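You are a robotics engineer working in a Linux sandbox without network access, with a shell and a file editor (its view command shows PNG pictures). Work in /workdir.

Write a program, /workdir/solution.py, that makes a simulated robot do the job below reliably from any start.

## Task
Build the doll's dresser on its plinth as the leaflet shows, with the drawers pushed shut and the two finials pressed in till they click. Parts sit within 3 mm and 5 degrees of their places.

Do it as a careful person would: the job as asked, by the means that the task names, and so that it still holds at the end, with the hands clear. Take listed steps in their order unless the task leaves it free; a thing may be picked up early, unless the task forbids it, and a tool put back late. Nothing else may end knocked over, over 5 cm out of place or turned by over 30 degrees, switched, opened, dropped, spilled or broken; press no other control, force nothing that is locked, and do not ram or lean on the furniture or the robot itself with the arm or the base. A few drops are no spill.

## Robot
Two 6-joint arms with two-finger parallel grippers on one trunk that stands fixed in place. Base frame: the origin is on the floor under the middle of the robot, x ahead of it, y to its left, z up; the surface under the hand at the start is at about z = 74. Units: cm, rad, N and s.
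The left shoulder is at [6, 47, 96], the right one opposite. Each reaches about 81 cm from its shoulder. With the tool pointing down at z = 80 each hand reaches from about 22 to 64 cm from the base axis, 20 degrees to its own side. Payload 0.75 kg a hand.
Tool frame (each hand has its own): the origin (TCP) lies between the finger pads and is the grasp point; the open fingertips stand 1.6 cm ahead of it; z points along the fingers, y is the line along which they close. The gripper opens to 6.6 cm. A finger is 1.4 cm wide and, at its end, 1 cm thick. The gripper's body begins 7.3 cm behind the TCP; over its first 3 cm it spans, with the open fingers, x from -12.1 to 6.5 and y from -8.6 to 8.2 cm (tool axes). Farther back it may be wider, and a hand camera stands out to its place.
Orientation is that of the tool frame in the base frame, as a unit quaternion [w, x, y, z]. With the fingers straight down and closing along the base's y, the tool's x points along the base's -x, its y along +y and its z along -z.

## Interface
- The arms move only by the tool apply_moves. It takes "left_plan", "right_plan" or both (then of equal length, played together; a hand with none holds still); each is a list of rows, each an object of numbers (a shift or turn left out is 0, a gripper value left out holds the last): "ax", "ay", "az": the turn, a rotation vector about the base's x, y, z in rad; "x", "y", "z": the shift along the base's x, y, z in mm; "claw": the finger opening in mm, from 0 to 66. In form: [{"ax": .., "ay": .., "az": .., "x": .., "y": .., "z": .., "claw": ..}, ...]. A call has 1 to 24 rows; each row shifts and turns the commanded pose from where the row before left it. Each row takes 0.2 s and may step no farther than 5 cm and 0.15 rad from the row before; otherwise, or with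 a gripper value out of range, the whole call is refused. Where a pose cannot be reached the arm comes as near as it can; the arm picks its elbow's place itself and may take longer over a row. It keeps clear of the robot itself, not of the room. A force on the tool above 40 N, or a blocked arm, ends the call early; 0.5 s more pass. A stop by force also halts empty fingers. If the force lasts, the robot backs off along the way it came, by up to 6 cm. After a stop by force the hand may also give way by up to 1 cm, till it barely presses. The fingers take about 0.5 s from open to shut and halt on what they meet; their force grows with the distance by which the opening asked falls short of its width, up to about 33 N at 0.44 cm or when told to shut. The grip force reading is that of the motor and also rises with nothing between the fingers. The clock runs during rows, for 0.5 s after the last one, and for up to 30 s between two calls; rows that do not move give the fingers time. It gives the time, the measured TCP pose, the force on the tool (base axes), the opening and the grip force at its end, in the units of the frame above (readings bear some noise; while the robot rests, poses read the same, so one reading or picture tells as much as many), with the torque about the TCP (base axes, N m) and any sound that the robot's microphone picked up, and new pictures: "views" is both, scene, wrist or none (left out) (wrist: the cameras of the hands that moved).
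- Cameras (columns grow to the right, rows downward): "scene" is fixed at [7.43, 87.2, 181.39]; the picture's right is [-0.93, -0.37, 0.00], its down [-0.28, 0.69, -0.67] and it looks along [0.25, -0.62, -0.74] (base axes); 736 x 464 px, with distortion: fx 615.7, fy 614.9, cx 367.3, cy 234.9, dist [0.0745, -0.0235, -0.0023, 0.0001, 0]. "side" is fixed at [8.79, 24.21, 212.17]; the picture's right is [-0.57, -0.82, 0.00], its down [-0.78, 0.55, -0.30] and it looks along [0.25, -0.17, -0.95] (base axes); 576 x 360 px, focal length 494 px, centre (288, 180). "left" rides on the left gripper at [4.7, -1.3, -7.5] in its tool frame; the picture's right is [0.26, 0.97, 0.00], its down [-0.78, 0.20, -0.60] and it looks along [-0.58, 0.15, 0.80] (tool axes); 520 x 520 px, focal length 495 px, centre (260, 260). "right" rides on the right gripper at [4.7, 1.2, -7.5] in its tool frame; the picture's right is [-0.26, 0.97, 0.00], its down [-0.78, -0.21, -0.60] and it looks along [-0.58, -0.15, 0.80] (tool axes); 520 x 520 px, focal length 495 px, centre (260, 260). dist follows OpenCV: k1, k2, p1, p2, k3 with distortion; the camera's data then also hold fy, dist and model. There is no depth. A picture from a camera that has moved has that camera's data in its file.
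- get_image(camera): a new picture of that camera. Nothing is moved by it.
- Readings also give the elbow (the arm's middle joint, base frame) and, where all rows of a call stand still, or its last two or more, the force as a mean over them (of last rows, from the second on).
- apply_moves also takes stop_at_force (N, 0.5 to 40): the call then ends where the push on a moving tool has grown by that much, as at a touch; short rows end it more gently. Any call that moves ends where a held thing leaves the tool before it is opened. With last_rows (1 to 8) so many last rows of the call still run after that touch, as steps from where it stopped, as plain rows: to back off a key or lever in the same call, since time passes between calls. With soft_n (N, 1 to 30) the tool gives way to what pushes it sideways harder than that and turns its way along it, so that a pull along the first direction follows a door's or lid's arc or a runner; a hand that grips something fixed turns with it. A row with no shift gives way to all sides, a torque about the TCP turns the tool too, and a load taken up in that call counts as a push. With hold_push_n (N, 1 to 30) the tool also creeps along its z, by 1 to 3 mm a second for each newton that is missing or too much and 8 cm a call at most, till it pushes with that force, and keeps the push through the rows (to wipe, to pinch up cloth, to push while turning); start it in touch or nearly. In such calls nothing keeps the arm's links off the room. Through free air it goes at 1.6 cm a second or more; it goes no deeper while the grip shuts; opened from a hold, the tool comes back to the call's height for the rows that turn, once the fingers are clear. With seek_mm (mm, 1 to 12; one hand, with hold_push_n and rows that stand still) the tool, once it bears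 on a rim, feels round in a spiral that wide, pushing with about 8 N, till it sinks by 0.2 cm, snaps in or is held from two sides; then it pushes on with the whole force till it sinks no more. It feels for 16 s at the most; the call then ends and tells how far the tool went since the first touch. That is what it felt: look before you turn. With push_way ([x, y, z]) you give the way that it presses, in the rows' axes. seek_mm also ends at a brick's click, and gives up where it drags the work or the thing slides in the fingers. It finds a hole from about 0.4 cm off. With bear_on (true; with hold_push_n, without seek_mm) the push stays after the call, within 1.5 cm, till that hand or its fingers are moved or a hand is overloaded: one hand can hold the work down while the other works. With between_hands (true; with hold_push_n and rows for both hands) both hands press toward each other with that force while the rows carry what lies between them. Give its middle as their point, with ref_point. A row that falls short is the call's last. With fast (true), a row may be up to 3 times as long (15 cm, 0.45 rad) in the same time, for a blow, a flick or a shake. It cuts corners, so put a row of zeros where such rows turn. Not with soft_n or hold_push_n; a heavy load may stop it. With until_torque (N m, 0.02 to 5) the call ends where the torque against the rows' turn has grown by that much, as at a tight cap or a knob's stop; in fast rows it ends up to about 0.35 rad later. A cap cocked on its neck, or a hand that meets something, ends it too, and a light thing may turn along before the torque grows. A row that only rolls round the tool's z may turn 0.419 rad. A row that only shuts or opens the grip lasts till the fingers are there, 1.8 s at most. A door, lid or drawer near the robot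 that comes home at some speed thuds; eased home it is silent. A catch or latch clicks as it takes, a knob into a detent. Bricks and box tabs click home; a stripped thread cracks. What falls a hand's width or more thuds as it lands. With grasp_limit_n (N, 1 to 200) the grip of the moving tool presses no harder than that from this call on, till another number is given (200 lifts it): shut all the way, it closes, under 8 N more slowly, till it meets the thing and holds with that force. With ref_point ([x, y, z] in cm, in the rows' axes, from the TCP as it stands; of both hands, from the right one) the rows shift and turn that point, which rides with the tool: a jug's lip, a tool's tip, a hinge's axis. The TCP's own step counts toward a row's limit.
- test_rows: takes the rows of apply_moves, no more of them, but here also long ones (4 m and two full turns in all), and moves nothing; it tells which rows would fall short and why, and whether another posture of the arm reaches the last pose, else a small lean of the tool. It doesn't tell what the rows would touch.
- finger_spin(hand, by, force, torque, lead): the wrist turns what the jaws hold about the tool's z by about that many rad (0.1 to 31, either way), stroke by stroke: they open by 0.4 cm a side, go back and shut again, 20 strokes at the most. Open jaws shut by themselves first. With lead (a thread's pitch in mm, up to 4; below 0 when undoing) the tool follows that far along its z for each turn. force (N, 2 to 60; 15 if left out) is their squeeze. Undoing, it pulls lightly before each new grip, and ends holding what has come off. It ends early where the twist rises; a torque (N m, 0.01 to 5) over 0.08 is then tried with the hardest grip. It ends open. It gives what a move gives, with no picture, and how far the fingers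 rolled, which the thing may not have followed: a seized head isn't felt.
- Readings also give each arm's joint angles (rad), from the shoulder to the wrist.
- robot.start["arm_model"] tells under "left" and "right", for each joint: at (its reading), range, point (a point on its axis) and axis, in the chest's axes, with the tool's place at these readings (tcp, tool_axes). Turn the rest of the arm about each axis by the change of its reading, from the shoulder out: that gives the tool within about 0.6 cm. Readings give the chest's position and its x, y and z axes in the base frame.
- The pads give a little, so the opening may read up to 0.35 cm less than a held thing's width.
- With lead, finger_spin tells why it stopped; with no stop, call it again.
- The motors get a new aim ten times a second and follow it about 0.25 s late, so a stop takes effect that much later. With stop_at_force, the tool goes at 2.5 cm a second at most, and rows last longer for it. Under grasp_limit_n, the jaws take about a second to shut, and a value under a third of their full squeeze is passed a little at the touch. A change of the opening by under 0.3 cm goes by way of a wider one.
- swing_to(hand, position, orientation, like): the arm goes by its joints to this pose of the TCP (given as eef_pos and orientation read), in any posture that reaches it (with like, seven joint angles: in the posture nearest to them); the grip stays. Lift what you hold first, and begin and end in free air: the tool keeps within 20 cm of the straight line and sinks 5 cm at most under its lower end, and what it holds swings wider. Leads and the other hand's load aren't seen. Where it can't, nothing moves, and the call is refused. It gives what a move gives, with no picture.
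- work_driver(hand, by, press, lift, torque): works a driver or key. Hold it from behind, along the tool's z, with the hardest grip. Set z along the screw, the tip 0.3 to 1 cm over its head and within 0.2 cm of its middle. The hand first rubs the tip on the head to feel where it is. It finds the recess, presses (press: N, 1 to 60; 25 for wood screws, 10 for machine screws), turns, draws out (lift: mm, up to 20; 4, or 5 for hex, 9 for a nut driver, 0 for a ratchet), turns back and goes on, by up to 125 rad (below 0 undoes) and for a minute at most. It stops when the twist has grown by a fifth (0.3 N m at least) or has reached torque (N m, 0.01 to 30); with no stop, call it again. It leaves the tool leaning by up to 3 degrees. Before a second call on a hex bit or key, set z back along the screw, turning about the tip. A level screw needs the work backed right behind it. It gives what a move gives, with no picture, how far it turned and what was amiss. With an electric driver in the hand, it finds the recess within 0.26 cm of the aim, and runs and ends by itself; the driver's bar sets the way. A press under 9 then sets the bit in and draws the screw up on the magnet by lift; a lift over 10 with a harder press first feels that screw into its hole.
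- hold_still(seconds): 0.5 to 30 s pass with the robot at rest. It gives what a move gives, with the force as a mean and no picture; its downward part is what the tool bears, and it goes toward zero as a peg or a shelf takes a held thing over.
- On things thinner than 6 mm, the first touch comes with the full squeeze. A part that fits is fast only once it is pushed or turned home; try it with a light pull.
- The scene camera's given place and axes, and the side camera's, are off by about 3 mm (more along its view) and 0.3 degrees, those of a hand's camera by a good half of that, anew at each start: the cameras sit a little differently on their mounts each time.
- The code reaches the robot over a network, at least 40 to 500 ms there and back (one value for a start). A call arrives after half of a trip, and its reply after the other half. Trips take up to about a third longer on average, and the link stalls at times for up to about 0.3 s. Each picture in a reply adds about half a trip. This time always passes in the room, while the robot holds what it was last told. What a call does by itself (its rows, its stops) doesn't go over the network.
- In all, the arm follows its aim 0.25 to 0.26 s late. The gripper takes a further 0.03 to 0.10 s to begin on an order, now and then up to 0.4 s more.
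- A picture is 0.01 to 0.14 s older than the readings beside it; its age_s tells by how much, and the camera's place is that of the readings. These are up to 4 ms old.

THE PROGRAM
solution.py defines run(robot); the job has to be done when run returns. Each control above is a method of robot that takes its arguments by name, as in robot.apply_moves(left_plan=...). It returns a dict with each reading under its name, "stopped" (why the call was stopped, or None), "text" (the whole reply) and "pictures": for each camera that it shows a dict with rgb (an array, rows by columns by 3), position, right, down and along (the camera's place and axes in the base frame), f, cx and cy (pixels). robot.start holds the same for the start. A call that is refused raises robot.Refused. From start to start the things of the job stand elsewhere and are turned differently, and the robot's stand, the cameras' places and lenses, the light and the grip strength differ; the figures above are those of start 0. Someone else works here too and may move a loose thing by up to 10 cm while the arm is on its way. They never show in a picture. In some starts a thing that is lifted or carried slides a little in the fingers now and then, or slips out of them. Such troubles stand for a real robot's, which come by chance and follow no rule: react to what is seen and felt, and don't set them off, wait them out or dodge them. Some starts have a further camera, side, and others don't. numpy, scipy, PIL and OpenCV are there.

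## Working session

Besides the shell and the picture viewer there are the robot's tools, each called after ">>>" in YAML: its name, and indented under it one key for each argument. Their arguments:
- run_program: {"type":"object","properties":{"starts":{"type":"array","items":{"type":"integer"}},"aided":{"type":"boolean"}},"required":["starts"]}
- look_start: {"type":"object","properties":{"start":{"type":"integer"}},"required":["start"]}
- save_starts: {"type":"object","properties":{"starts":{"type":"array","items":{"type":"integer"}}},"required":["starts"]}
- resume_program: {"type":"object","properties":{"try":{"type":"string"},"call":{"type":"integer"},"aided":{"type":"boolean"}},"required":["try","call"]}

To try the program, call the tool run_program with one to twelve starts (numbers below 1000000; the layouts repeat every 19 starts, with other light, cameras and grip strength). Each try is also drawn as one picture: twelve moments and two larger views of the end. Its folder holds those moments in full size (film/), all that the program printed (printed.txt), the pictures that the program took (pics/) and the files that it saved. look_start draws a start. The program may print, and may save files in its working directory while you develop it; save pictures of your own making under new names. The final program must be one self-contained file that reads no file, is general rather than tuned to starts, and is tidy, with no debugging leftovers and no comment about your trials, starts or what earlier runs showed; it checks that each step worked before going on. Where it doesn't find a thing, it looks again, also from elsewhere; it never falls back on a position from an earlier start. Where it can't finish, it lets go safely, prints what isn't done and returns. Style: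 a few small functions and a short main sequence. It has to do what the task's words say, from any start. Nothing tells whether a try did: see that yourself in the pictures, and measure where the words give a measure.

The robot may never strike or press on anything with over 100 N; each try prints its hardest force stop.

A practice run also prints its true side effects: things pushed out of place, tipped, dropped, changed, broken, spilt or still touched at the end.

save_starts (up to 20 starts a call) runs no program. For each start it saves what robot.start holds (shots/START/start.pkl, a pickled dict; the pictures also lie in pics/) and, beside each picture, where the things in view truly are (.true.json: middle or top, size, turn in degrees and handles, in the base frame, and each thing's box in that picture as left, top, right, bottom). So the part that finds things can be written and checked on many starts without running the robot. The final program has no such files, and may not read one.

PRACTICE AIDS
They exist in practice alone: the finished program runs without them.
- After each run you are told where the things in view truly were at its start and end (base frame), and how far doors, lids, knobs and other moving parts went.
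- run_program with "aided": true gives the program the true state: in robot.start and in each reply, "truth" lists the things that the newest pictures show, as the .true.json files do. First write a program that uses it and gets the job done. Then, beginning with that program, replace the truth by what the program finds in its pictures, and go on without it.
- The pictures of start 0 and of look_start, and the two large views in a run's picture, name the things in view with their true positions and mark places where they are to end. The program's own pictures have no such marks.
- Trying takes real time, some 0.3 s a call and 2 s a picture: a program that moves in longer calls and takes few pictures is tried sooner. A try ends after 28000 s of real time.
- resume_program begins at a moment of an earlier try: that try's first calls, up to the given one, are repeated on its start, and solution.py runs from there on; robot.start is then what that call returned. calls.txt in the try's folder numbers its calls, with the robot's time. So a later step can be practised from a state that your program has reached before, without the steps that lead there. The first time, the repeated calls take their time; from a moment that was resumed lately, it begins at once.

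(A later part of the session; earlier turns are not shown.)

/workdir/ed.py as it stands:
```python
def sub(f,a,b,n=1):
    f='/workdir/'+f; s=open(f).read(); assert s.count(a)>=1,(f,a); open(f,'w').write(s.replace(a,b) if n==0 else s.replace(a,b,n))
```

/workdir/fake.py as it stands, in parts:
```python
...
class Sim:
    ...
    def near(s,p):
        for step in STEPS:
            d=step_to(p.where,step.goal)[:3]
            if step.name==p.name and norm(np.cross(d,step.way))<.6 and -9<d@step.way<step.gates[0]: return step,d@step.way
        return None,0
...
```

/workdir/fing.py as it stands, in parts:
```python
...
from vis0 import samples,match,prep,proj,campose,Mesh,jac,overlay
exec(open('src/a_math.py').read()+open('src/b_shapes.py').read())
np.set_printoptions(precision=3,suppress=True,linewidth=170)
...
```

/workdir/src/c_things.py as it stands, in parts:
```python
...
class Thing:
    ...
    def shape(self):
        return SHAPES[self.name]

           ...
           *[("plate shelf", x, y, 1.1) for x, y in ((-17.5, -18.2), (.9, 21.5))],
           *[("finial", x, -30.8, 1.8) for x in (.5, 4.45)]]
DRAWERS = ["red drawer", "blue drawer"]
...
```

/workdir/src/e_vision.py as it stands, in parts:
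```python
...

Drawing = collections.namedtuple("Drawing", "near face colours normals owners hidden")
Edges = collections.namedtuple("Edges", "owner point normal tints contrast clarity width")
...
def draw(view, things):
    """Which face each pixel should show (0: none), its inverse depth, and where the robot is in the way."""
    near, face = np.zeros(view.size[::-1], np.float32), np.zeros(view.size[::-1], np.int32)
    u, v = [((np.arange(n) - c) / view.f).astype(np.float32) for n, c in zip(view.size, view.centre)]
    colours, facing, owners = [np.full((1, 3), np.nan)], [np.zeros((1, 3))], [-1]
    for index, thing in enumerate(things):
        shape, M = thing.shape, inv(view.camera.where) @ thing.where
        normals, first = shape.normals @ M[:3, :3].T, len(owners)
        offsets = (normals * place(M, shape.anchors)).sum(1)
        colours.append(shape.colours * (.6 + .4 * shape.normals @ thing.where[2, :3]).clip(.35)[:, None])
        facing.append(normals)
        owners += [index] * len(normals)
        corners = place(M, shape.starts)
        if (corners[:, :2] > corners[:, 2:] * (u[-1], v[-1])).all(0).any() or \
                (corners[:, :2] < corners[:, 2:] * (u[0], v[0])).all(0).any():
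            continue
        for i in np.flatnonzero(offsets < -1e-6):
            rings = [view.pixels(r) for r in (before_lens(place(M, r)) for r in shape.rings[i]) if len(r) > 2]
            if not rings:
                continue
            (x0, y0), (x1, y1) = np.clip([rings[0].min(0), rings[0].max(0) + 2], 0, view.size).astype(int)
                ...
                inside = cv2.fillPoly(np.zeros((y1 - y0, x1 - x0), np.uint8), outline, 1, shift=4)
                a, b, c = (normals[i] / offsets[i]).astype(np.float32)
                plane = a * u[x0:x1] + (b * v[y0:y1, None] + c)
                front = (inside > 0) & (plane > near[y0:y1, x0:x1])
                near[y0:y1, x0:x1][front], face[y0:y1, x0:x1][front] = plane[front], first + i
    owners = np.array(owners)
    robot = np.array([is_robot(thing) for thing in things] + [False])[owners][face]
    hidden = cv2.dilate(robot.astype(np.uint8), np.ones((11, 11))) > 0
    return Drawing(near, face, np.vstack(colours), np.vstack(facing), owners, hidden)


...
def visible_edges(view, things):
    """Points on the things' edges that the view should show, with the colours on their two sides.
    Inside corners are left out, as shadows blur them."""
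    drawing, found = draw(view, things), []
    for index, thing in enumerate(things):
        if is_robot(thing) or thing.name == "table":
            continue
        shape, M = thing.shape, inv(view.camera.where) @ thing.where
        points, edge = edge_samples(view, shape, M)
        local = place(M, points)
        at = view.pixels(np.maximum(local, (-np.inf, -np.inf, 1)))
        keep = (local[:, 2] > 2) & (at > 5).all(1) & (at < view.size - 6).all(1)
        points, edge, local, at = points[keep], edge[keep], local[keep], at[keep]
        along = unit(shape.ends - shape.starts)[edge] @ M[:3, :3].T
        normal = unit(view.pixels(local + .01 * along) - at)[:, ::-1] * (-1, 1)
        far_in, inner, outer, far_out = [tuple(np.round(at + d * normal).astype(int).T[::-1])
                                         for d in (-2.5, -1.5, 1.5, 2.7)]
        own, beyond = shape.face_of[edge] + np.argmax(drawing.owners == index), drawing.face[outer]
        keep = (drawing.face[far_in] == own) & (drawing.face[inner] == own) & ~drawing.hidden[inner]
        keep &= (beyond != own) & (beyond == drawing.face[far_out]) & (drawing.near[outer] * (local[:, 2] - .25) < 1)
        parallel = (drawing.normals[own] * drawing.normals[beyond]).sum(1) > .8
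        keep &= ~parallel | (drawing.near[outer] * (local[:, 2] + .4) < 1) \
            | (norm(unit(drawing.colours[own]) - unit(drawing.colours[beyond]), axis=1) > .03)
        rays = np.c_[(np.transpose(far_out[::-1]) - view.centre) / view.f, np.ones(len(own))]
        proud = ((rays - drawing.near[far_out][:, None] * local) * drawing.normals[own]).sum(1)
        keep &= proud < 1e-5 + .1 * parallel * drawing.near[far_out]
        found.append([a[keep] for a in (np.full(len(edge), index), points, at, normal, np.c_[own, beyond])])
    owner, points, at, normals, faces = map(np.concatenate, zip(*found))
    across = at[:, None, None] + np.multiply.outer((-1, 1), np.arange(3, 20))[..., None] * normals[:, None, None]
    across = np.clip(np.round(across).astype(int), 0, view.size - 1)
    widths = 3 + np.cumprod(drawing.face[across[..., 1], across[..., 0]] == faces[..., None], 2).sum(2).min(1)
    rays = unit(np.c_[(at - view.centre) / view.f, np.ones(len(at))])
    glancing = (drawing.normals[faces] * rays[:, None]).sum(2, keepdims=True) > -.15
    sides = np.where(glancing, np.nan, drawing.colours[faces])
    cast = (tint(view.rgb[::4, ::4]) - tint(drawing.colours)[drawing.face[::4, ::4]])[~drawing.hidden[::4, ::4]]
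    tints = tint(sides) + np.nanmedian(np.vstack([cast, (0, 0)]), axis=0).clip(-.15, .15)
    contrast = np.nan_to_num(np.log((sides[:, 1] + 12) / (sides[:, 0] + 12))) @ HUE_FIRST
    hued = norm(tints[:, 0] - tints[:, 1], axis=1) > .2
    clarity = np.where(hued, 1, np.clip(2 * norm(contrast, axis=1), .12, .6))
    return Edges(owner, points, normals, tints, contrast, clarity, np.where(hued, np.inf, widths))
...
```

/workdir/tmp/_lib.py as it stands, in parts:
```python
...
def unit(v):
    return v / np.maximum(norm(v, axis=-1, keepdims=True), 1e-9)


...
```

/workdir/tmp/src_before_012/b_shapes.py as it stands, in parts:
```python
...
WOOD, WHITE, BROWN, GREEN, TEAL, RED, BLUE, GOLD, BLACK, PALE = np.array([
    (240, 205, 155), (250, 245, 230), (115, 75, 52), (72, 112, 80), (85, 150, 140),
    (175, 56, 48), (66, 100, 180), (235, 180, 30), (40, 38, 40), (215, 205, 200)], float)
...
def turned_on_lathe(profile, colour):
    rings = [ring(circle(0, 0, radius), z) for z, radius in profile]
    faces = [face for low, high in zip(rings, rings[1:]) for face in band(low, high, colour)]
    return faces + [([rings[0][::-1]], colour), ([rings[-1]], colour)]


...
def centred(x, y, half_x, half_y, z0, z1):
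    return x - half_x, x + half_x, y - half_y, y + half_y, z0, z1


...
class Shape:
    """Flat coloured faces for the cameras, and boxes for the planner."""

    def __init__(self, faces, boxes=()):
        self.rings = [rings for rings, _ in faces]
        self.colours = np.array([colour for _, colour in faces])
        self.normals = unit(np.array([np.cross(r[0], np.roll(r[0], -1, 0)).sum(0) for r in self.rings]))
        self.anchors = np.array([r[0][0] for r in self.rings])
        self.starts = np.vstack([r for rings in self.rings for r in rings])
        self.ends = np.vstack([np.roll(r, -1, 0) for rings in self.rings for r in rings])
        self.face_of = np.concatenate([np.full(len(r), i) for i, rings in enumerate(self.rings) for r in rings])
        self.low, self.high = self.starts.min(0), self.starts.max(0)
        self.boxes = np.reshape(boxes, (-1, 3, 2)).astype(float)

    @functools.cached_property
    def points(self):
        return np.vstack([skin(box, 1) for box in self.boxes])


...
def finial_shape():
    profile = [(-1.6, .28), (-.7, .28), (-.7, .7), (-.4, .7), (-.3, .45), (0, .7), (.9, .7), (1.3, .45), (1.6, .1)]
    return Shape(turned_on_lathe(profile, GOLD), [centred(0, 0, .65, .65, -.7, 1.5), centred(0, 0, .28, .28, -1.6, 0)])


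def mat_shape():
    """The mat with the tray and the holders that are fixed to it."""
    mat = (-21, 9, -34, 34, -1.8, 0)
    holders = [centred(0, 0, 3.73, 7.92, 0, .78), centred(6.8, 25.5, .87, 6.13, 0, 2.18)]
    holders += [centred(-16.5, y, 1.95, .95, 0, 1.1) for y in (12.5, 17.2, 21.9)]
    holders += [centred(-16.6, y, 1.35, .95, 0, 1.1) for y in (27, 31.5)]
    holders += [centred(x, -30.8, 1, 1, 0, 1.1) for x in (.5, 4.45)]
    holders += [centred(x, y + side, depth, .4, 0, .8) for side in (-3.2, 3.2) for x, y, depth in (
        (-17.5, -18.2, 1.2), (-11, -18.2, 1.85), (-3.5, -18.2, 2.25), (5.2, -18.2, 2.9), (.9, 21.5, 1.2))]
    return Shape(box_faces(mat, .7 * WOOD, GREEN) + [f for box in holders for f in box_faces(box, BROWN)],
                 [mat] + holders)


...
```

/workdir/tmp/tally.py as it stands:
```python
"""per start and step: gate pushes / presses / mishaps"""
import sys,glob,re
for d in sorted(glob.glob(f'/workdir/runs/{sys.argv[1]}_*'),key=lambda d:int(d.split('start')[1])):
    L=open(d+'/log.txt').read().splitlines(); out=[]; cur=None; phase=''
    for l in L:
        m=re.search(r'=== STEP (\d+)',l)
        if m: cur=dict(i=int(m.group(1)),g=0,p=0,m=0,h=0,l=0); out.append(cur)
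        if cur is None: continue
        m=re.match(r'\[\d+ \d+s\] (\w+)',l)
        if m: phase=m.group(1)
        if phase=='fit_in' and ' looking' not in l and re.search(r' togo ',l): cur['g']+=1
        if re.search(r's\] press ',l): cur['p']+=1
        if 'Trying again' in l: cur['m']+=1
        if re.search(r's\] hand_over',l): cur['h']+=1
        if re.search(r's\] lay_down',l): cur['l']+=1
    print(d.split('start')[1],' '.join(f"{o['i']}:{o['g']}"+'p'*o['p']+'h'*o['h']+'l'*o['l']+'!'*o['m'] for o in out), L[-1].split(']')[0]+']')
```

```bash
cd /workdir && cat dev/log.py dev/few.py build.py fake.py tmp/t2.py resume.py
```

```text
import pickle, time, traceback, zlib, base64
np.set_printoptions(linewidth=220, suppress=True, precision=2)
DEV = dict(calls=0, looks=0, t=0, moves=[], truth=[])


class Spy:
    def __init__(self, robot):
        self.r, self.start, self.Refused = robot, robot.start, robot.Refused

    def __getattr__(self, name):
        if name.startswith('__') or name == 'r': raise AttributeError(name)
        def call(**k):
            reply = getattr(self.r, name)(**k)
            DEV['calls'] += 1
            DEV['t'] = reply.get('t', DEV['t'])
            if reply.get('truth'): DEV['truth'] = reply['truth']
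            if name != 'get_image':
                extra = [l for l in reply['text'].splitlines() if not l.startswith(('left', 'right', 'chest', 't:'))]
                if extra or reply['stopped']: say('   !!', name, reply['stopped'], extra, {k: v for k, v in reply.items() if 'force' in k or 'sound' in k} if reply['stopped'] else '')
            return reply
        return call


LOG = []


def say(*a):
    line = ' '.join(map(str, (f"[{DEV['calls']} {DEV['t']:.0f}s]", *a)))
    LOG.append(line)
    with open('log.txt', 'a') as f: f.write(line + '\n')


_print = print
def print(*a, **k):
    say('PRINT', *a)
    DEV.setdefault('printed', []).append(' '.join(map(str, a)))


def fmt(v):
    v = np.asarray(v)
    return ' '.join(f'{x * 10:+.1f}' for x in v[:3]) + ('|' + ' '.join(f'{np.degrees(x):+.1f}' for x in v[3:]) if len(v) > 3 else '')


def state_of(cell):
    robot = cell.robot
    cell.robot = None
    for a in cell.arms: a.robot = None
    ids = {id(b): i for i, b in enumerate(cell.arms)}
    def thing(t): return {k: (ids[id(v)] if k == 'holder' and v is not None else v) for k, v in t.__dict__.items()}
    out = {k: ([thing(t) for t in v] if k in ('parts', 'fixtures', 'keep_off') else v) for k, v in cell.__dict__.items() if k not in ('arms', 'views')}
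    out['arms'] = [{k: (thing(v) if k == 'camera' else v) for k, v in a.__dict__.items()} for a in cell.arms]
    out = pickle.dumps(out)
    cell.robot = robot
    for a in cell.arms: a.robot = robot
    return out


def cell_of(data, robot):
    d = pickle.loads(data)
    cell = Cell.__new__(Cell)
    arms = [Arm.__new__(Arm) for _ in range(2)]
    def thing(k):
        t = Thing(k['name'], k['pose']); t.__dict__.update(k)
        if t.holder is not None: t.holder = arms[t.holder]
        for D in (ON_MAT, IN_PLACE, IN_HOLDER, LET_GO, GRIPPED, ASKEW):
            if t.doubt is not None and np.array_equal(D, t.doubt): t.doubt = D
        return t
    for a, k in zip(arms, d['arms']):
        a.__dict__.update(k); a.camera = thing(k['camera']); a.robot = robot
    cell.__dict__.update({k: ([thing(t) for t in v] if k in ('parts', 'fixtures', 'keep_off') else v) for k, v in d.items()})
    cell.arms, cell.robot, cell.setbacks, cell.views = arms, robot, d.get('setbacks', 0), []
    return cell


def true_pose(cell, part):
    names = {'worktop': 'dresser worktop', 'red drawer': 'red doll drawer', 'blue drawer': 'blue doll drawer'}
    c = [t for t in DEV['truth'] if t['name'] == names.get(part.name, part.name)]
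    if not c: return ''
    kit = cell.arms[0].kit[:3, 3]
    o = np.array([54 + 5 * round((kit[0] - 54) / 5), 7.5 + 5 * round((kit[1] - 7.5) / 5), 76.5])
    t = min(c, key=lambda t: norm(np.array(t['centre']) - o - part.where[:3, 3]))
    return f" true-est {fmt(np.array(t['centre']) - o - part.where[:3, 3])} yaw {t['yaw'] + 90:.0f} tilt {t['tilt']}"


_look, _photo, _send, _follow = Cell.look, Cell.photo, Arm.send, Arm.follow


def look(cell, *arms):
    before, tools, poses = state_of(cell), [a.where for a in arms], {id(p): p.pose for p in cell.parts}
    t0 = time.process_time()
    _look(cell, *arms)
    views = cell.views
    DEV['looks'] += 1
    pickle.dump(dict(truth=DEV['truth'], calls=DEV['calls'], before=before, after=state_of(cell), arms=[a.name for a in arms], f=[v.f for v in views],
                     jpg=[cv2.imencode('.jpg', v.rgb, [cv2.IMWRITE_JPEG_QUALITY, 95, cv2.IMWRITE_JPEG_SAMPLING_FACTOR, cv2.IMWRITE_JPEG_SAMPLING_FACTOR_444])[1] for v in views]), open(f"look{DEV['looks']:03d}.pkl", 'wb'))
    everything = cell.parts + cell.fixtures
    say(f" look{DEV['looks']}", *[f'{a.name[0]} {fmt(step_to(T, a.where))}' for a, T in zip(arms, tools)],
        f"all {sum(p.edges_found for p in everything):.0f}/{sum(p.edges_in_view for p in everything):.0f}",
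        *[f'MISSED {p.name} {p.edges_found:.0f}/{p.edges_in_view:.0f}' for p in cell.parts if p.missed])
    p = DEV.get('part')
    if p in cell.parts:
        step = DEV.get('step')
        togo = f" togo {still_to_go(cell, p, step):.2f} off {fmt(step_to(target(cell, step), p.where))}" if step and mates(cell, step) and norm(p.where[:3, 3] - step.goal[:3, 3]) < step.gates[0] + 2 else f" at {p.where[:3, 3]} {np.degrees(step_to(np.eye(4), p.where)[3:]).round(1)}"
        say(f"     {p.name} {p.edges_found:.0f}/{p.edges_in_view:.0f}{togo} changed {fmt(step_to(poses[id(p)], p.pose))}" + true_pose(cell, p))
        for m in cell.parts:
            if m.goal is not None and norm(m.from_home() * (1, 1, 1, 6, 6, 6)) > .17: say(f"        mate {m.name} {m.goal[:3, 3]} {m.edges_found:.0f}/{m.edges_in_view:.0f} off {fmt(m.from_home())}" + true_pose(cell, m))
    DEV['moves'].append(('look', [(a.name, a.reading, a.error, a.doubt) for a in arms]))


def follow(arm, path, force=None, opening=None, **k):
    start, trim = arm.angles, arm.trim
    reply = _follow(arm, path, force, opening, **k)
    DEV['moves'].append(('move', arm.name, start, np.array(path), arm.order, arm.reading, arm.error, force, trim, DEV.get('phase'), reply[arm.name + '_ft_force']))
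    if DEV.get('loud', 1) and DEV.get('phase') != 'travel':
        say(f"       {arm.name[0]} move {fmt(step_to(arm.tool(start), arm.tool(path[-1]))[:3])} miss {fmt(step_to(arm.tool(path[-1]), arm.where))} F {reply[arm.name + '_ft_force']} open {arm.opening}/{reply[arm.name + '_grip_force']}", '' if force is None or not force.any() else f'push {norm(force)}')
    return reply


Cell.look, Arm.follow = look, follow


def traced(name, show=lambda *a, **k: ''):
    inner = globals()[name]
    def outer(*a, **k):
        phase, DEV['phase'] = DEV.get('phase'), name
        for x in a:
            if isinstance(x, Thing): DEV['part'] = x
        if show: say(name, show(*a, **k))
        try:
            return inner(*a, **k)
        except Mishap as e:
            say('   MISHAP in', name, e)
            raise
        finally:
            DEV['phase'] = phase
    globals()[name] = outer


def leg_text(leg):
    return f"{leg.arm.name} w{leg.width} at {place(leg.tool, PAD).round(1)} z{leg.tool[:3, 2].round(2)} cam{leg.tool[:3, 0].round(1)}"


traced('travel', None)
traced('take', lambda c, p, l, *_: f'{p.name} at {p.where[:3, 3]} {leg_text(l)}')
traced('fit_in', lambda c, p, s: f'{p.name} to {s.goal[:3, 3]}')
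traced('hand_over')
traced('lay_down', lambda c, p, b: f'{b.pose[:3, 3]} {b.pose[:3, :3].round(1).tolist()}')
traced('let_go')
traced('look_down_on', lambda c, x, y: f'{x} {y}')
traced('press', lambda c, p, s, f: f'{p.name} {f}')
traced('seat')
traced('recover')
traced('inspect')
traced('view_dresser')
traced('stand_clear')
_advance, _refind, _search = advance, refind, Cell.search


def advance(cell):
    step = cell.open_steps[0]
    index = [s is step for s in STEPS].index(True)
    if index != DEV.get('index'):
        pickle.dump(dict(state=state_of(cell), calls=DEV['calls'], index=index), open(f'state{index:02d}.pkl', 'wb'))
        say(f'=== STEP {index} {step.name}')
    DEV['step'], DEV['index'] = step, index
    try:
        return _advance(cell)
    finally:
        pickle.dump(DEV['moves'], open('moves.pkl', 'wb'))


def refind(cell, part, guesses):
    before = part.pose, part.edges_found, part.edges_in_view
    seen = _refind(cell, part, guesses)
    if part.pose is not before[0]: say(f'     REFOUND {part.name} {before[1]:.0f}/{before[2]:.0f} -> {part.edges_found:.0f}/{part.edges_in_view:.0f} by {fmt(step_to(before[0], part.pose))}' + true_pose(cell, part))
    return seen


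def search(cell, view):
    lost, old = cell.lost, list(cell.parts)
    _search(cell, view)
    if lost: say('     search', lost, '->', [f'{p.name} {p.where[:3, 3]} {np.degrees(step_to(np.eye(4), p.where)[3:]).round()}{true_pose(cell, p)}' for p in cell.parts if p not in old])


Cell.search = search
_run = run


def run(robot):
    t0 = time.time()
    try:
        globals().get('dev_run', _run)(Spy(robot))
    except Exception:
        print(traceback.format_exc()[-900:])
    pickle.dump(DEV['moves'], open('moves.pkl', 'wb'))
    say('real', round(time.time() - t0), 'cpu', round(time.process_time()))
    _print(LOG[-1], 'step', DEV.get('index'), '|', ' | '.join(DEV.get('printed', []))[-500:])
ATTEMPTS = 4
"""build.py [dev-file ...]: concatenates src/*.py (and dev files) into solution.py"""
import glob,sys
def source(extra=()):
    parts=[open(f).read().strip('\n') for f in sorted(glob.glob('/workdir/src/*.py'))+list(extra)]
    return '\n\n\n'.join(parts)+'\n'
if __name__=='__main__':
    s=source(sys.argv[1:]); open('/workdir/solution.py','w').write(s); print(len(s.splitlines()),'lines')
"""fake.py START [drop=K] [first=I]: runs the logged build on a purely kinematic stand-in (catches exceptions)"""
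import os,sys,shutil; os.environ['OMP_NUM_THREADS']='1'; os.environ['OPENBLAS_NUM_THREADS']='1'
sys.path.insert(0,'/workdir')
import build as _b
from tools import load,truth
ARGS=dict(a.split('=') for a in sys.argv[2:]); S=int(sys.argv[1])
START,TRUTH=load(S),truth(S)
src=_b.source(['/workdir/dev/log.py']); f=f'/workdir/tmp/_fake{S}.py'; open(f,'w').write(src)
out=f'/workdir/runs/fake{S}_start{S}'; shutil.rmtree(out,ignore_errors=True); os.makedirs(out); os.chdir(out)
exec(compile(src,f,'exec'))
cv2.setNumThreads(1); FRICTION*=0; SAG_BY_LEVER*=0; STIFFNESS*=30
OFF={0:(0,0),8:(0,0),11:(0,0),1:(-5,0),3:(0,5),15:(0,5),17:(0,5),4:(-5,10),6:(5,10),7:(0,-5),16:(0,-5),18:(5,0)}
o=OFF.get(S%19,(-5,-5)); O=np.array([54+o[0],7.5+o[1],76.5])
class Sim:
    class Refused(Exception): pass
    def __init__(s):
        s.start=START; s.kit=shift(*O); s.w=Cell(s,s.kit); s.t=0; s.grips=0; s.moves=0
        for t in TRUTH:
            if 'doll' in t['name']: s.w.parts.append(Thing(t['name'].replace('doll ',''),shift(*(np.array(t['centre'])-O+(0,0,.03)))@turn(Z,t['yaw']+90),ON_MAT))
        s.cmd={a.name:a.where for a in s.w.arms}; s.also={}
    def reply(s,extra=''):
        r=dict(t=s.t,stopped=None,text='t: 0'+extra)
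        for a in s.w.arms:
            r.update({a.name+'_joint angles':np.insert(a.reading,2,0).round(3),a.name+'_eef_pos':place(s.kit,a.where[:3,3]).round(2),a.name+'_opening':round(a.opening,2),a.name+'_ft_force':[0,0,0],a.name+'_grip_force':0})
        return r
    def put(s,a):
        q=a.solve(s.cmd[a.name])
        if not np.isfinite(q).all():
            old=JOINT_STOPS.copy(); JOINT_STOPS[:]+=[[-.2],[.2]]; q=a.solve(s.cmd[a.name]); JOINT_STOPS[:]=old
        a.reading=q+1.0*a.sag(q); a.where=a.tool(a.reading)
    def near(s,p):
        for step in STEPS:
            d=step_to(p.where,step.goal)[:3]
            if step.name==p.name and norm(np.cross(d,step.way))<.6 and -9<d@step.way<step.gates[0]: return step,d@step.way
        return None,0
    def fall(s,p,wild=False):
        step,d=s.near(p); T=p.where
        if step and not wild: p.expect(shift(-d*step.way[0])@step.goal,ON_MAT); return
        rests=list(resting_poses(p.shape,1)); R=max(rests,key=lambda R:np.trace(R[:3,:3].T@T[:3,:3]))
        p.expect(shift(*T[:2,3],0)@R,ON_MAT)
    def swing_to(s,hand,position,orientation,like):
        s.cmd[hand]=inv(s.kit)@pose(position,Rotation.from_quat(np.roll(orientation,-1)).as_matrix()); s.put(s.arm(hand)); return s.reply()
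    def arm(s,n): return s.w.arms[n=='right']
    def apply_moves(s,**k):
        (key,rows),=k.items(); a=s.arm(key[:-5]); extra=''; assert 1<=len(rows)<=24
        for r in rows:
            st=np.array([r.get(c,0) for c in ('x','y','z','ax','ay','az')])/(10,10,10,1,1,1); assert norm(st[:3])<=5 and norm(st[3:])<=.15
            s.cmd[a.name]=moved(s.cmd[a.name],st); s.put(a); s.t+=.2; p=s.w.load(a)
            if p:
                step,d=s.near(p)
                if step and d<0:
                    if d<-.03 and p.name=='finial': extra='\nsound: a click'
                    a.reading=a.solve(shift(*step.way*d)@a.where); a.where=a.tool(a.reading)
            if 'claw' in r:
                c=r['claw']/10; assert 0<=c<=6.6
                if c>a.opening+.05:
                    s.also.pop(a.name,None)
                    if p and s.also: b=s.w.other(a); p.expect(inv(b.where)@p.where,GRIPPED,b); s.also={}
                    elif p: s.fall(p)
                    a.opening=c
                elif not p and a.name not in s.also:
                    was,a.opening=a.opening,c
                    for p in s.w.parts[1:] if c==0 and was>.3 else ():
                        if room(place(a.where,[PAD])[None],0,[p])[0]<.15 or 'drawer' in p.name and norm(place(a.where,PAD)-p.where[:3,3])<2:
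                            L=place(inv(a.where)@p.where,p.shape.points); L=L[(abs(L[:,0]-.33)<1)&(abs(L[:,2]-1.2)<1)]
                            a.opening=np.ptp(L[:,1])-.1; s.grips+=1; s.moves=0
                            if p.holder: s.also[a.name]=1
                            else: p.expect(inv(a.where)@p.where,GRIPPED,a)
            if a.opening==0:
                for p in s.w.parts:
                    step,d=s.near(p)
                    if step and not p.holder:
                        gap=place(p.where,step.spot)-place(a.where,(.33,0,1.7))
                        if norm(np.cross(gap,step.way))<.5 and -.5<gap@step.way<0: p.expect(shift(*step.way*min(d,-gap@step.way))@p.where,ON_MAT)
        s.moves+=1; s.t+=.7
        if str(s.grips) in ARGS.get('drop','').split(',') and s.moves==3 and s.w.load(a): say('FAKE DROP',s.w.load(a).name,s.w.load(a).where[:3,3]); p=s.w.load(a); p.expect(shift(*dice.uniform((-14,-8),(-9,8)),0)@pose(axes=p.where[:3,:3]),ON_MAT); s.fall(p,True); a.opening=0
        return s.reply(extra)
    def get_image(s,camera):
        if camera in('scene','side'): return dict(pictures=START['pictures'])
        a=s.arm(camera); pic=dict(rgb=np.zeros((1040,1040,3),np.uint8),f=990,cx=520,cy=520)
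        d=draw(View(pic,a.camera),s.w.scenery()); rgb=cv2.resize(np.nan_to_num(d.colours,nan=170).astype(np.uint8)[d.face],(520,520),interpolation=cv2.INTER_AREA)
        return dict(pictures={camera:dict(rgb=rgb,f=495,cx=260,cy=260)},t=s.t)
if 'steps' in ARGS: STEPS[:]=[STEPS[int(k)] for k in ARGS['steps'].split(',')]
run(Sim())
import sys,os; sys.path.insert(0,'/workdir'); os.environ['OMP_NUM_THREADS']='1'; os.environ['OPENBLAS_NUM_THREADS']='1'
from lib import *
def mkcell(s):
    c=Cell(Fake(load(s)),shift(*origin(s)))
    for t in truth(s):
        if 'doll' in t['name']: c.parts.append(Thing(t['name'].replace('doll ',''),shift(*(np.array(t['centre'])-origin(s)+(0,0,.03)))@turn(Z,t['yaw']+90),ON_MAT))
    return c
def desc(P,leg):
    T=P@leg.tool; sp=place(leg.tool,PAD)
    f=lambda v:','.join(f'{x+0:.1f}'.replace('0.','.').replace('-.0','0').replace('.0','0') if abs(x)<1 else f'{x:.1f}' for x in v)
    return f"{leg.arm.name[0].upper()}[{leg.width} @{f(sp)} z{f(leg.tool[:3,2])}]"
def sim(s):
    c=mkcell(s); lines=[]
    for i,step in enumerate(STEPS):
        t=time.time(); out=''; first=None
        for _ in range(9):
            try: pl=choose(c,step)
            except Mishap as e: out+=' FAIL '+str(e); p=loose(c,step.name)[0]; break
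            cost,p,leg,nxt=pl; first=first if first is not None else cost
            if p.name!=step.name or (isinstance(nxt,Berth) and p not in [q for q in loose(c,step.name)]):
                out+=f' ASIDE {p.name} {p.pose[:2,3].round(0)}->{nxt.pose[:2,3].round(0)} '; p.expect(nxt.pose,ON_MAT); first=None; continue
            if not p.holder: out+=desc(p.where,leg); hold(p,leg); continue
            hold(p,leg)
            if nxt is None: break
            if isinstance(nxt,Leg): out+=' >hand> '+desc(p.where,nxt); hold(p,nxt)
            else: out+=f' >down {nxt.pose[:2,3].round(0)} up{nxt.pose[2,:3].round(0)}> '; p.expect(nxt.pose,ON_MAT)
        else: out+=' LOOP'
        p.expect(step.goal,IN_PLACE); p.goal=step.goal
        if ALL or first is None or first>2.5 or 'FAIL' in out or '>' in out: lines.append(f'{s} {i} {step.name:13s} {first or 0:.1f} {out} ({time.time()-t:.0f}s)')
    return '\n'.join(lines)
ALL='-a' in sys.argv
if __name__=='__main__':
    with multiprocessing.Pool(2) as P:
        for r in P.imap(sim,[int(a) for a in sys.argv[1:] if a[0]!='-']): print(r,flush=True)
"""resume.py RUN:INDEX [RUN:INDEX ...] [steps=a,b,c] : builds a solution that goes on from saved states"""
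import sys,glob,pickle,base64,zlib,os
states={}; steps=None; extra=[]
for a in sys.argv[1:]:
    if a.startswith('steps='): steps=eval(a[6:]+','); continue
    if a.endswith('.py'): extra.append(a); continue
    r,i=a.split(':'); d=sorted(glob.glob(f'runs/{r}*'))[0]
    st=pickle.load(open(f'{d}/state{int(i):02d}.pkl','rb'))
    print(os.path.basename(d),'call',st['calls'])
    states[a]=(st['calls'],st['index'],base64.b64encode(zlib.compress(st['state'])).decode())
open('dev/x.py','w').write(f'''STATES = {states!r}
def dev_run(robot):
    options = [(cell_of(zlib.decompress(base64.b64decode(data)), robot), calls, index) for calls, index, data in STATES.values()]
    cell, DEV['calls'], index = min(options, key=lambda o: sum(norm(a.reading - np.delete(robot.start[a.name + '_joint angles'], 2)) for a in o[0].arms))
    if 'dev_go' in globals(): return dev_go(cell, index)
    if {steps!r}: STEPS[:] = STEPS[:index] + [STEPS[k] for k in {steps!r}]
    build(cell)
    stand_clear(cell)
    print('left', [step.name for step in cell.open_steps])
''')
os.system('python3 build.py dev/log.py dev/x.py '+' '.join(extra))
```

```bash
cd /workdir && ls runs | tr '\n' ' ' | head -c 2500; echo; grep -h '!!' runs/012_*/log.txt | sed 's/^\[[0-9]* [0-9]*s\] *//' | cut -c1-170 | sed 's/{.*//' | sort | uniq -c | sort -rn | head -20; python3 tmp/tally.py 012; cat lib.py ed.py | head -60
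```

```text
002_start1 003_start1 004_start14 004_start4 005_start4 006_start0 007_start1 007_start2 007_start3 008_start0 008_start2 008_start4 008_start7 009_start0 009_start1 009_start2 009_start3 009_start4 009_start7 010_start0 010_start2 010_start4 010_start7 011_start2 011_start4 012_start19 012_start20 012_start21 012_start22 012_start23 012_start24 012_start25 012_start26 012_start28 012_start34 012_start35 012_start37 013_start2 014_start0 015_start34 016_start22 fake0_start0 fake3_start3 fake4_start4 fake6_start6 
     59 !! apply_moves None ['stops so far: 1'] 
     12 !! apply_moves None ['stops so far: 1, the hardest at 40 N'] 
      2 !! swing_to None ['stops so far: 1'] 
      1 !! swing_to None ['stops so far: 1, the hardest at 40 N'] 
      1 !! apply_moves stopped in row 7 (left hand): the held thing left the tool; the commanded pose is now the measured one ['stopped in row 7 (left hand): the held thing left 
      1 !! apply_moves stopped in row 7 (left hand): the force on the tool passed its limit at 40 N (the readings are from after the stop); the commanded pose is now the measured
      1 !! apply_moves stopped in row 5 (left hand): the held thing left the tool; the commanded pose is now the measured one ['stopped in row 5 (left hand): the held thing left 
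      1 !! apply_moves stopped in row 19 (left hand): the arm was blocked; the commanded pose is now the measured one ['stops so far: 1', 'stopped in row 19 (left hand): the arm 
      1 !! apply_moves stopped in row 17 (left hand): the held thing left the tool; the commanded pose is now the measured one ['stops so far: 1', 'stopped in row 17 (left hand):
      1 !! apply_moves None ['heard: thud, thud'] 
      1 !! apply_moves None ['heard: thud'] 
      1 !! apply_moves None ['heard: snap'] 
19 0:3 1:3 2:3 3:8ph 4:3 5:17 6:3p 7:6p!! 8:3p 9:3pl 10:3 11:3 12:6ph 13:16ph! 14:3 15:0!!!! [786 1817s]
20 0:3 1:3 2:3 3:4ph 4:3 5:7 6:7pp 7:3pl 8:3p 9:3pl 10:3 11:3 12:6ph 13:4ph 14:3 15:0!!!! [714 1601s]
21 0:5 1:3 2:3 3:4p 4:3 5:7 6:3p 7:3p 8:3p 9:3p 10:5hhhh!!! 11:0!!!! [598 1419s]
22 0:3 1:3 2:3 3:4ph!!!! [143 320s]
23 0:3 1:3 2:3 3:42!!!! [274 568s]
24 0:3 1:3 2:3 3:4p 4:3 5:13 6:1l!!!! [285 597s]
25 0:3 1:3 2:3 3:1h!!!! [132 332s]
26 0:3 1:3 2:3 3:19h!!! 1:0! [213 412s]
28 0:3 1:3 2:3 3:4p 4:3 5:13 6:3p 7:3p 8:3p 9:5p 10:7 11:3 12:4ph 13:18hh! 14:6l! 15:4l!!!! [765 1640s]
34 0:5 1:3 2:3 3:6ph 4:0hl!! 3:0! 0:0! [322 925s]
35 0:12hh! 1:9! 2:5 3:4pph!! 4:3 5:15 6:5p 7:0l!!!! [518 1160s]
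37 0:3 1:5 2:3 3:17hhhllll!!! 0:0!! [368 803s]
import build as _b
open('/workdir/tmp/_lib.py','w').write(_b.source())
exec(compile(_b.source(),'/workdir/tmp/_lib.py','exec'))
from tools import load,truth,save,sheet,hcat,up
import pickle,time,sys
np.set_printoptions(linewidth=200,suppress=True,precision=2)
OFF={0:(0,0),8:(0,0),11:(0,0),1:(-5,0),3:(0,5),15:(0,5),17:(0,5),4:(-5,10),6:(5,10),7:(0,-5),16:(0,-5),18:(5,0)}
def origin(s):
    o=OFF.get(s%19,(-5,-5)); return np.array([54+o[0],7.5+o[1],76.5])
class Fake:
    class Refused(Exception): pass
    def __init__(s,start): s.start=start
def overlay(view,things,k=2,rot=True):
    e=visible_edges(view,things); t,w=match(view,things,e,3); at=view.project(edge_points(things,e))
    im=cv2.resize(view.rgb,None,fx=k,fy=k,interpolation=cv2.INTER_CUBIC)
    for u,o,w in zip(at,norm(t-at,axis=1),w):
        cv2.circle(im,tuple(np.round(((u+.5)*k-.5)*8).astype(int).tolist()),8 if k>1 else 5,(0,255,255) if o<1 and w>.05 else (255,0,255),-1,cv2.LINE_AA,3)
    h=cv2.resize(draw(view,things).hidden.astype(np.uint8),None,fx=k,fy=k,interpolation=cv2.INTER_NEAREST)
    cv2.drawContours(im,cv2.findContours(h,cv2.RETR_LIST,cv2.CHAIN_APPROX_NONE)[0],-1,(255,128,0),1)
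    return np.rot90(im,2) if rot else im
def sub(f,a,b,n=1):
    f='/workdir/'+f; s=open(f).read(); assert s.count(a)>=1,(f,a); open(f,'w').write(s.replace(a,b) if n==0 else s.replace(a,b,n))
```

```bash
cd /workdir && cp -r src tmp/src_012 && cat show.py tmp/multi.py bench.py tmp/t45.py lg.sh brief.sh tmp/tally.py
```

```text
"""show.py RUN n1 n2 ... : overlays of looks (after fit); -b before; -r raw"""
from lib import *
import glob
exec(open('/workdir/dev/log.py').read().split('_look, _photo')[0])
print=_print
def rundir(r): return sorted(glob.glob(f'/workdir/runs/{r}*'))[0]
def getlook(run,n,key='after'):
    d=pickle.load(open(f'{rundir(run)}/look{n:03d}.pkl','rb')); c=cell_of(d[key],None)
    arms=[a for name in d['arms'] for a in c.arms if a.name==name]
    views=[View(dict(rgb=cv2.imdecode(j,1),f=f,cx=260,cy=260),a.camera) for j,f,a in zip(d['jpg'],d['f'],arms)]
    c.views=views
    return c,views
def getstate(run,i): return cell_of(pickle.load(open(f'{rundir(run)}/state{i:02d}.pkl','rb'))['state'],None)
if __name__=='__main__':
    a=sys.argv[2:]; ns=[int(x) for x in a if x[0]!='-']; ims=[];lab=[]; k=2 if '-2' in a else 1
    for n in ns:
        c,views=getlook(sys.argv[1],n,'before' if '-b' in a else 'after')
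        for v in views:
            ims.append(np.rot90(up(v.rgb,k),2) if '-r' in a else overlay(v,c.scenery(),k)); lab.append(f'{n}{v.camera.holder.name[0]}')
    sheet('a',ims,min(len(ims),3 if k==1 else 2),lab)
"""multi.py [-r] run:call ...   (call numbers of looks; run = start number of batch B)"""
import sys,re; sys.path.insert(0,'/workdir')
from show import *
ims=[];lab=[]; k=2 if '-2' in sys.argv else 1
for a in [x for x in sys.argv[1:] if x[0]!='-']:
    run,call=a.split(':'); which=call.lstrip('0123456789'); call=call.rstrip('lr')
    n=int(re.search(rf'\[{call} \d+s\]  look(\d+)',open(rundir(run)+'/log.txt').read()).group(1))
    c,views=getlook(run,n)
    for v in views:
        if which and v.camera.holder.name[0]!=which: continue
        ims.append(np.rot90(up(v.rgb,k),2) if '-r' in sys.argv else overlay(v,c.scenery(),k)); lab.append(f'{run[-2:]}:{n}{v.camera.holder.name[0]}')
sheet('a',ims,min(len(ims),3 if k==1 else 2),lab)
"""bench.py RUNGLOB [part] : replays looks, errors of the working parts against truth"""
import os; os.environ['OMP_NUM_THREADS']='1'; os.environ['OPENBLAS_NUM_THREADS']='1'
from show import *
cv2.setNumThreads(1)
NAMES={'worktop': 'dresser worktop', 'red drawer': 'red doll drawer', 'blue drawer': 'blue doll drawer'}
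def one(f):
    run=f.split('/')[-2]; n=int(f[-7:-4]); d=pickle.load(open(f,'rb'))
    c,views=getlook(run,n,'before'); o=origin(int(run.split('start')[1].split('_')[0])); t0=time.time()
    c.study(views); out=[]
    for p in c.parts:
        ts=[t for t in d['truth'] if t['name']==NAMES.get(p.name,p.name)]
        if not ts or p.edges_in_view<20: continue
        t=min(ts,key=lambda t:norm(np.array(t['centre'])-o-p.where[:3,3])); e=p.where[:3,3]-(np.array(t['centre'])-o)
        if norm(e)>1.5: continue
        kind='held' if p.holder else 'letgo' if np.array_equal(p.doubt,LET_GO) else 'placed' if p.goal is not None else 'mat' if p.doubt is ON_MAT else 'holder'
        if kind in('placed','letgo') and p.name=='cupboard side' and abs(t['centre'][2]-81.4)<.01: e[2]=p.where[2,3]-4.9
        out.append((run,n,p.name,kind,e,p.edges_found,p.edges_in_view,p.seen,p.missed))
    return out,time.time()-t0
if __name__=='__main__':
    fs=sorted(f for g in sys.argv[1].split(',') for f in glob.glob(f'/workdir/runs/{g}*/look*.pkl'))
    if len(sys.argv)>2: fs=fs[::int(sys.argv[2])]
    with multiprocessing.Pool(2) as P: res=P.map(one,fs)
    R=[r for o,_ in res for r in o]; print(len(fs),'looks',np.mean([t for _,t in res]).round(2),'s each')
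    for key in sorted({(r[3],r[2]) for r in R}):
        rs=[r for r in R if (r[3],r[2])==key]; E=np.array([r[4] for r in rs])*10; q=np.array([r[5]/r[6] for r in rs])
        print(f'{key[0]:7s}{key[1]:14s}{len(rs):4d} mean',E.mean(0),'sd',E.std(0),'max',abs(E).max(0),'ratio',np.percentile(q,[0,10,50]),'missed',sum(r[8] for r in rs))
    for r in R:
        if r[3] in('held','letgo','mat') and (norm(r[4])>.17 or r[5]<.5*r[6]): print(r[:4],(r[4]*10).round(1),f'{r[5]:.0f}/{r[6]:.0f}')
import sys; sys.path.insert(0,'/workdir')
from show import *
ims=[];lab=[]
for run,n in (('012_start20',121),('012_start28',142),('012_start28',155),('012_start28',156),('012_start28',157),('012_start19',143)):
    c,views=getlook(run,n)
    for v in views:
        fs=[p for p in c.parts if p.name=='finial']
        if not any(p.holder for p in fs): 
            c.parts=[p for p in c.parts if p.name!='finial']+[Thing('finial',shift(x,-30.8,1.8),IN_HOLDER) for x in (.5,6)]
            fs=[p for p in c.parts if p.name=='finial']
        f=min(fs,key=lambda p:norm(p.where[:3,3]-v.camera.where[:3,3]))
        u=v.project(f.where[:3,3]); d=norm(f.where[:3,3]-v.camera.where[:3,3]); r=int(495*2.6/d)
        k=4; im=overlay(v,c.scenery(),k,False)
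        im=cv2.copyMakeBorder(im,600,600,600,600,0); x,y=(u*k+600).astype(int)
        if not(0<u[0]<520 and 0<u[1]<520): continue
        ims.append(np.rot90(cv2.resize(im[y-r*k:y+r*k,x-r*k:x+r*k],(390,390),interpolation=cv2.INTER_AREA),2)); lab.append(f'{run[-2:]}:{n}{v.camera.holder.name[0]}')
sheet('a',ims,4,lab)
#!/bin/bash
# lg.sh RUN_START fromstep [lines] [width]
awk -v s="=== STEP $2 " 'index($0,s){f=1} f' runs/$1*/log.txt | head -${3:-60} | cut -c1-${4:-190} | sed -E 's/ +/ /g'
#!/bin/bash
# brief.sh RUN fromstep tostep [lines] [regex]
awk -v s="=== STEP $2 " -v e="=== STEP $3 " 'index($0,s){f=1} index($0,e){f=0} f' runs/$1*/log.txt | grep -E "${5:-take|togo|mate |MISHAP|let_go|press|REFOUND|!!|lay_down|hand_over|view_d|search}" | head -${4:-30} | sed -E 's/ +/ /g; s/changed [^t]*//; s/drawer shelf/ds/; s/cupboard side/cs/; s/plate shelf/ps/; s/rack side/rs/; s/^\[([0-9]+) [0-9]+s\]/\1/; s/true-est/T/; s/; the commanded.*//' | cut -c1-${W:-125}
"""per start and step: gate pushes / presses / mishaps"""
import sys,glob,re
for d in sorted(glob.glob(f'/workdir/runs/{sys.argv[1]}_*'),key=lambda d:int(d.split('start')[1])):
    L=open(d+'/log.txt').read().splitlines(); out=[]; cur=None; phase=''
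    for l in L:
        m=re.search(r'=== STEP (\d+)',l)
        if m: cur=dict(i=int(m.group(1)),g=0,p=0,m=0,h=0,l=0); out.append(cur)
        if cur is None: continue
        m=re.match(r'\[\d+ \d+s\] (\w+)',l)
        if m: phase=m.group(1)
        if phase=='fit_in' and ' looking' not in l and re.search(r' togo ',l): cur['g']+=1
        if re.search(r's\] press ',l): cur['p']+=1
        if 'Trying again' in l: cur['m']+=1
        if re.search(r's\] hand_over',l): cur['h']+=1
        if re.search(r's\] lay_down',l): cur['l']+=1
    print(d.split('start')[1],' '.join(f"{o['i']}:{o['g']}"+'p'*o['p']+'h'*o['h']+'l'*o['l']+'!'*o['m'] for o in out), L[-1].split(']')[0]+']')
```

```bash
cd /workdir && cat > tmp/e1.py <<'EOF'
import sys; sys.path.insert(0,'/workdir')
from ed import sub
f='src/b_shapes.py'
sub(f,'''    """Flat coloured faces for the cameras, and boxes for the planner."""

    def __init__(self, faces, boxes=()):
''','''    """Flat coloured faces for the cameras, and boxes for the planner.
    On a round shape, the faces of one colour form one patch with no edges in it."""

    def __init__(self, faces, boxes=(), is_round=False):
''')
sub(f,'''        self.normals = unit(''','''        self.patches = (self.colours == self.colours[:, None]).all(2).argmax(1) if is_round else np.arange(len(faces))
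        self.normals = unit(''')
sub(f,'''    profile = [(-1.6, .28), (-.7, .28), (-.7, .7), (-.4, .7), (-.3, .45), (0, .7), (.9, .7), (1.3, .45), (1.6, .1)]
    return Shape(turned_on_lathe(profile, GOLD), [centred(0, 0, .65, .65, -.7, 1.5), centred(0, 0, .28, .28, -1.6, 0)])
''','''    egg = [(.45 + .95 * np.sin(angle), .71 * np.cos(angle)) for angle in np.radians(range(-72, 73, 24))]
    head = turned_on_lathe([(-.7, .71), (-.45, .71), *egg, (1.4, .15), (1.6, .15)], GOLD)
    return Shape(head + turned_on_lathe([(-1.6, .26), (-.7, .26)], BROWN),
                 [centred(0, 0, .6, .6, -.7, 1.5), centred(0, 0, .26, .26, -1.6, 0)], is_round=True)
''')
sub(f,'[centred(x, -30.8, 1, 1, 0, 1.1) for x in (.5, 4.45)]','[centred(x, -30.8, .9, .9, 0, 1.1) for x in (.5, 6)]')
sub('src/c_things.py','for x in (.5, 4.45)]]','for x in (.5, 6)]]')
f='src/e_vision.py'
sub(f,'"near face colours normals owners hidden"','"near face colours normals patches owners hidden"')
sub(f,'''    colours, facing, owners = [np.full((1, 3), np.nan)], [np.zeros((1, 3))], [-1]
''','''    colours, facing, patches, owners = [np.full((1, 3), np.nan)], [np.zeros((1, 3))], [[0]], [-1]
''')
sub(f,'''        facing.append(normals)
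''','''        facing.append(normals)
        patches.append(first + shape.patches)
''')
sub(f,'np.vstack(facing), owners, hidden)','np.vstack(facing), np.concatenate(patches), owners, hidden)')
sub(f,'''    drawing, found = draw(view, things), []
''','''    drawing, found = draw(view, things), []
    patch = drawing.patches[drawing.face]
''')
sub(f,'''        keep = (drawing.face[far_in] == own) & (drawing.face[inner] == own) & ~drawing.hidden[inner]
        keep &= (beyond != own) & (beyond == drawing.face[far_out]) & (drawing.near[outer] * (local[:, 2] - .25) < 1)
''','''        keep = (patch[inner] == drawing.patches[own]) & (patch[inner] == patch[far_in]) & ~drawing.hidden[inner]
        keep &= (patch[outer] != patch[inner]) & (patch[outer] == patch[far_out])
        keep &= ((drawing.normals[own] * local).sum(1) < 0) & (drawing.near[outer] * (local[:, 2] - .25) < 1)
''')
sub(f,'''np.c_[own, beyond])])''','''np.c_[drawing.face[far_in], beyond])])''')
sub(f,'''    widths = 3 + np.cumprod(drawing.face[across[..., 1], across[..., 0]] == faces[..., None], 2).sum(2).min(1)
''','''    widths = 3 + np.cumprod(patch[across[..., 1], across[..., 0]] == drawing.patches[faces, None], 2).sum(2).min(1)
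''')
EOF
python3 tmp/e1.py && python3 tmp/t45.py
```

```text
(no output)
```

View /workdir/tmp/a.png

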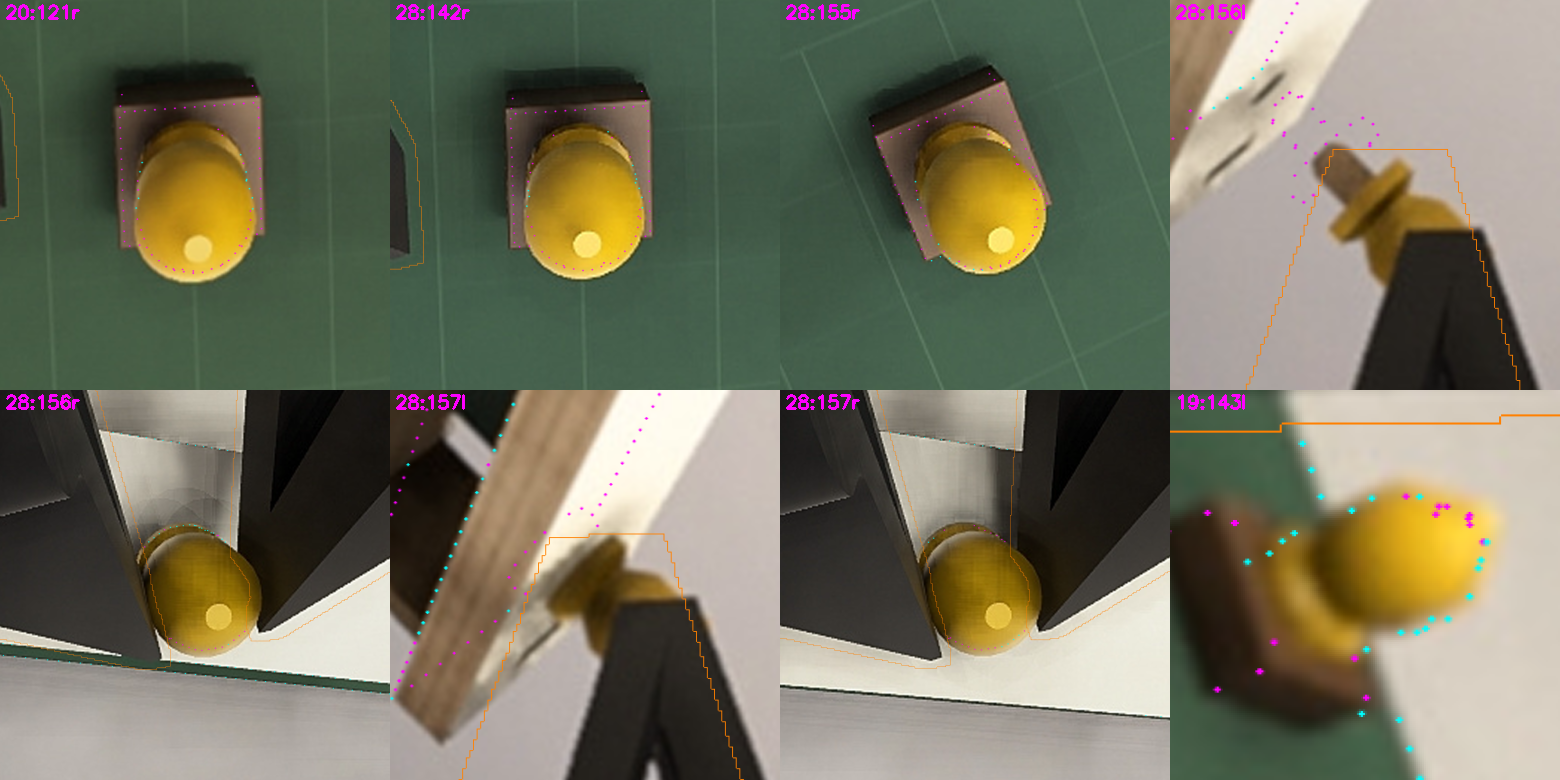

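```bash
cd /workdir && sed -e "s/c,views=getlook(run,n)/c,views=getlook(run,n,'before'); fix(c); c.study(views)/" -e "s/^ims=\[\];lab=\[\]/ims=[];lab=[]\ndef fix(c):\n    if not any(p.holder for p in c.parts): c.parts=[p for p in c.parts if p.name!='finial']+[Thing('finial',shift(x,-30.8,1.8),IN_HOLDER) for x in (.5,6)]/" -e "s/if not any(p.holder for p in fs): /if 0:/" -e "s/        u=v.project/        print(run,n,f.edges_found,f.edges_in_view,f.enough_edges,fmt(f.from_home()))\n        u=v.project/" tmp/t45.py > tmp/t46.py && python3 tmp/t46.py
```

```text
012_start20 121 15.120000000000001 40.120000000000005 10.200427049883746 -0.4 +0.4 +0.0|-0.0 -0.0 +0.0
012_start28 142 16.0 35.120000000000005 10.200427049883746 -0.4 +1.3 +0.0|-0.1 -0.1 -0.0
012_start28 155 24.240000000000002 34.480000000000004 10.200427049883746 +0.2 +1.3 +0.0|-0.1 -0.0 +0.0
012_start28 156 31.720000000000006 40.480000000000004 10.200427049883746 +0.4 +0.1 -0.3|+0.0 -1.5 +0.1
012_start28 156 31.720000000000006 40.480000000000004 10.200427049883746 +0.4 +0.1 -0.3|+0.0 -1.5 +0.1
012_start28 157 13.359999999999998 38.6 10.200427049883746 +0.6 -0.0 -0.4|+0.0 -2.0 +0.0
012_start28 157 13.359999999999998 38.6 10.200427049883746 +0.6 -0.0 -0.4|+0.0 -2.0 +0.0
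012_start19 143 20.0 23.0 10.200427049883746 +0.4 -0.1 +0.0|+0.0 +0.0 +0.0
012_start19 143 20.0 23.0 10.200427049883746 +0.4 -0.1 +0.0|+0.0 +0.0 +0.0
```

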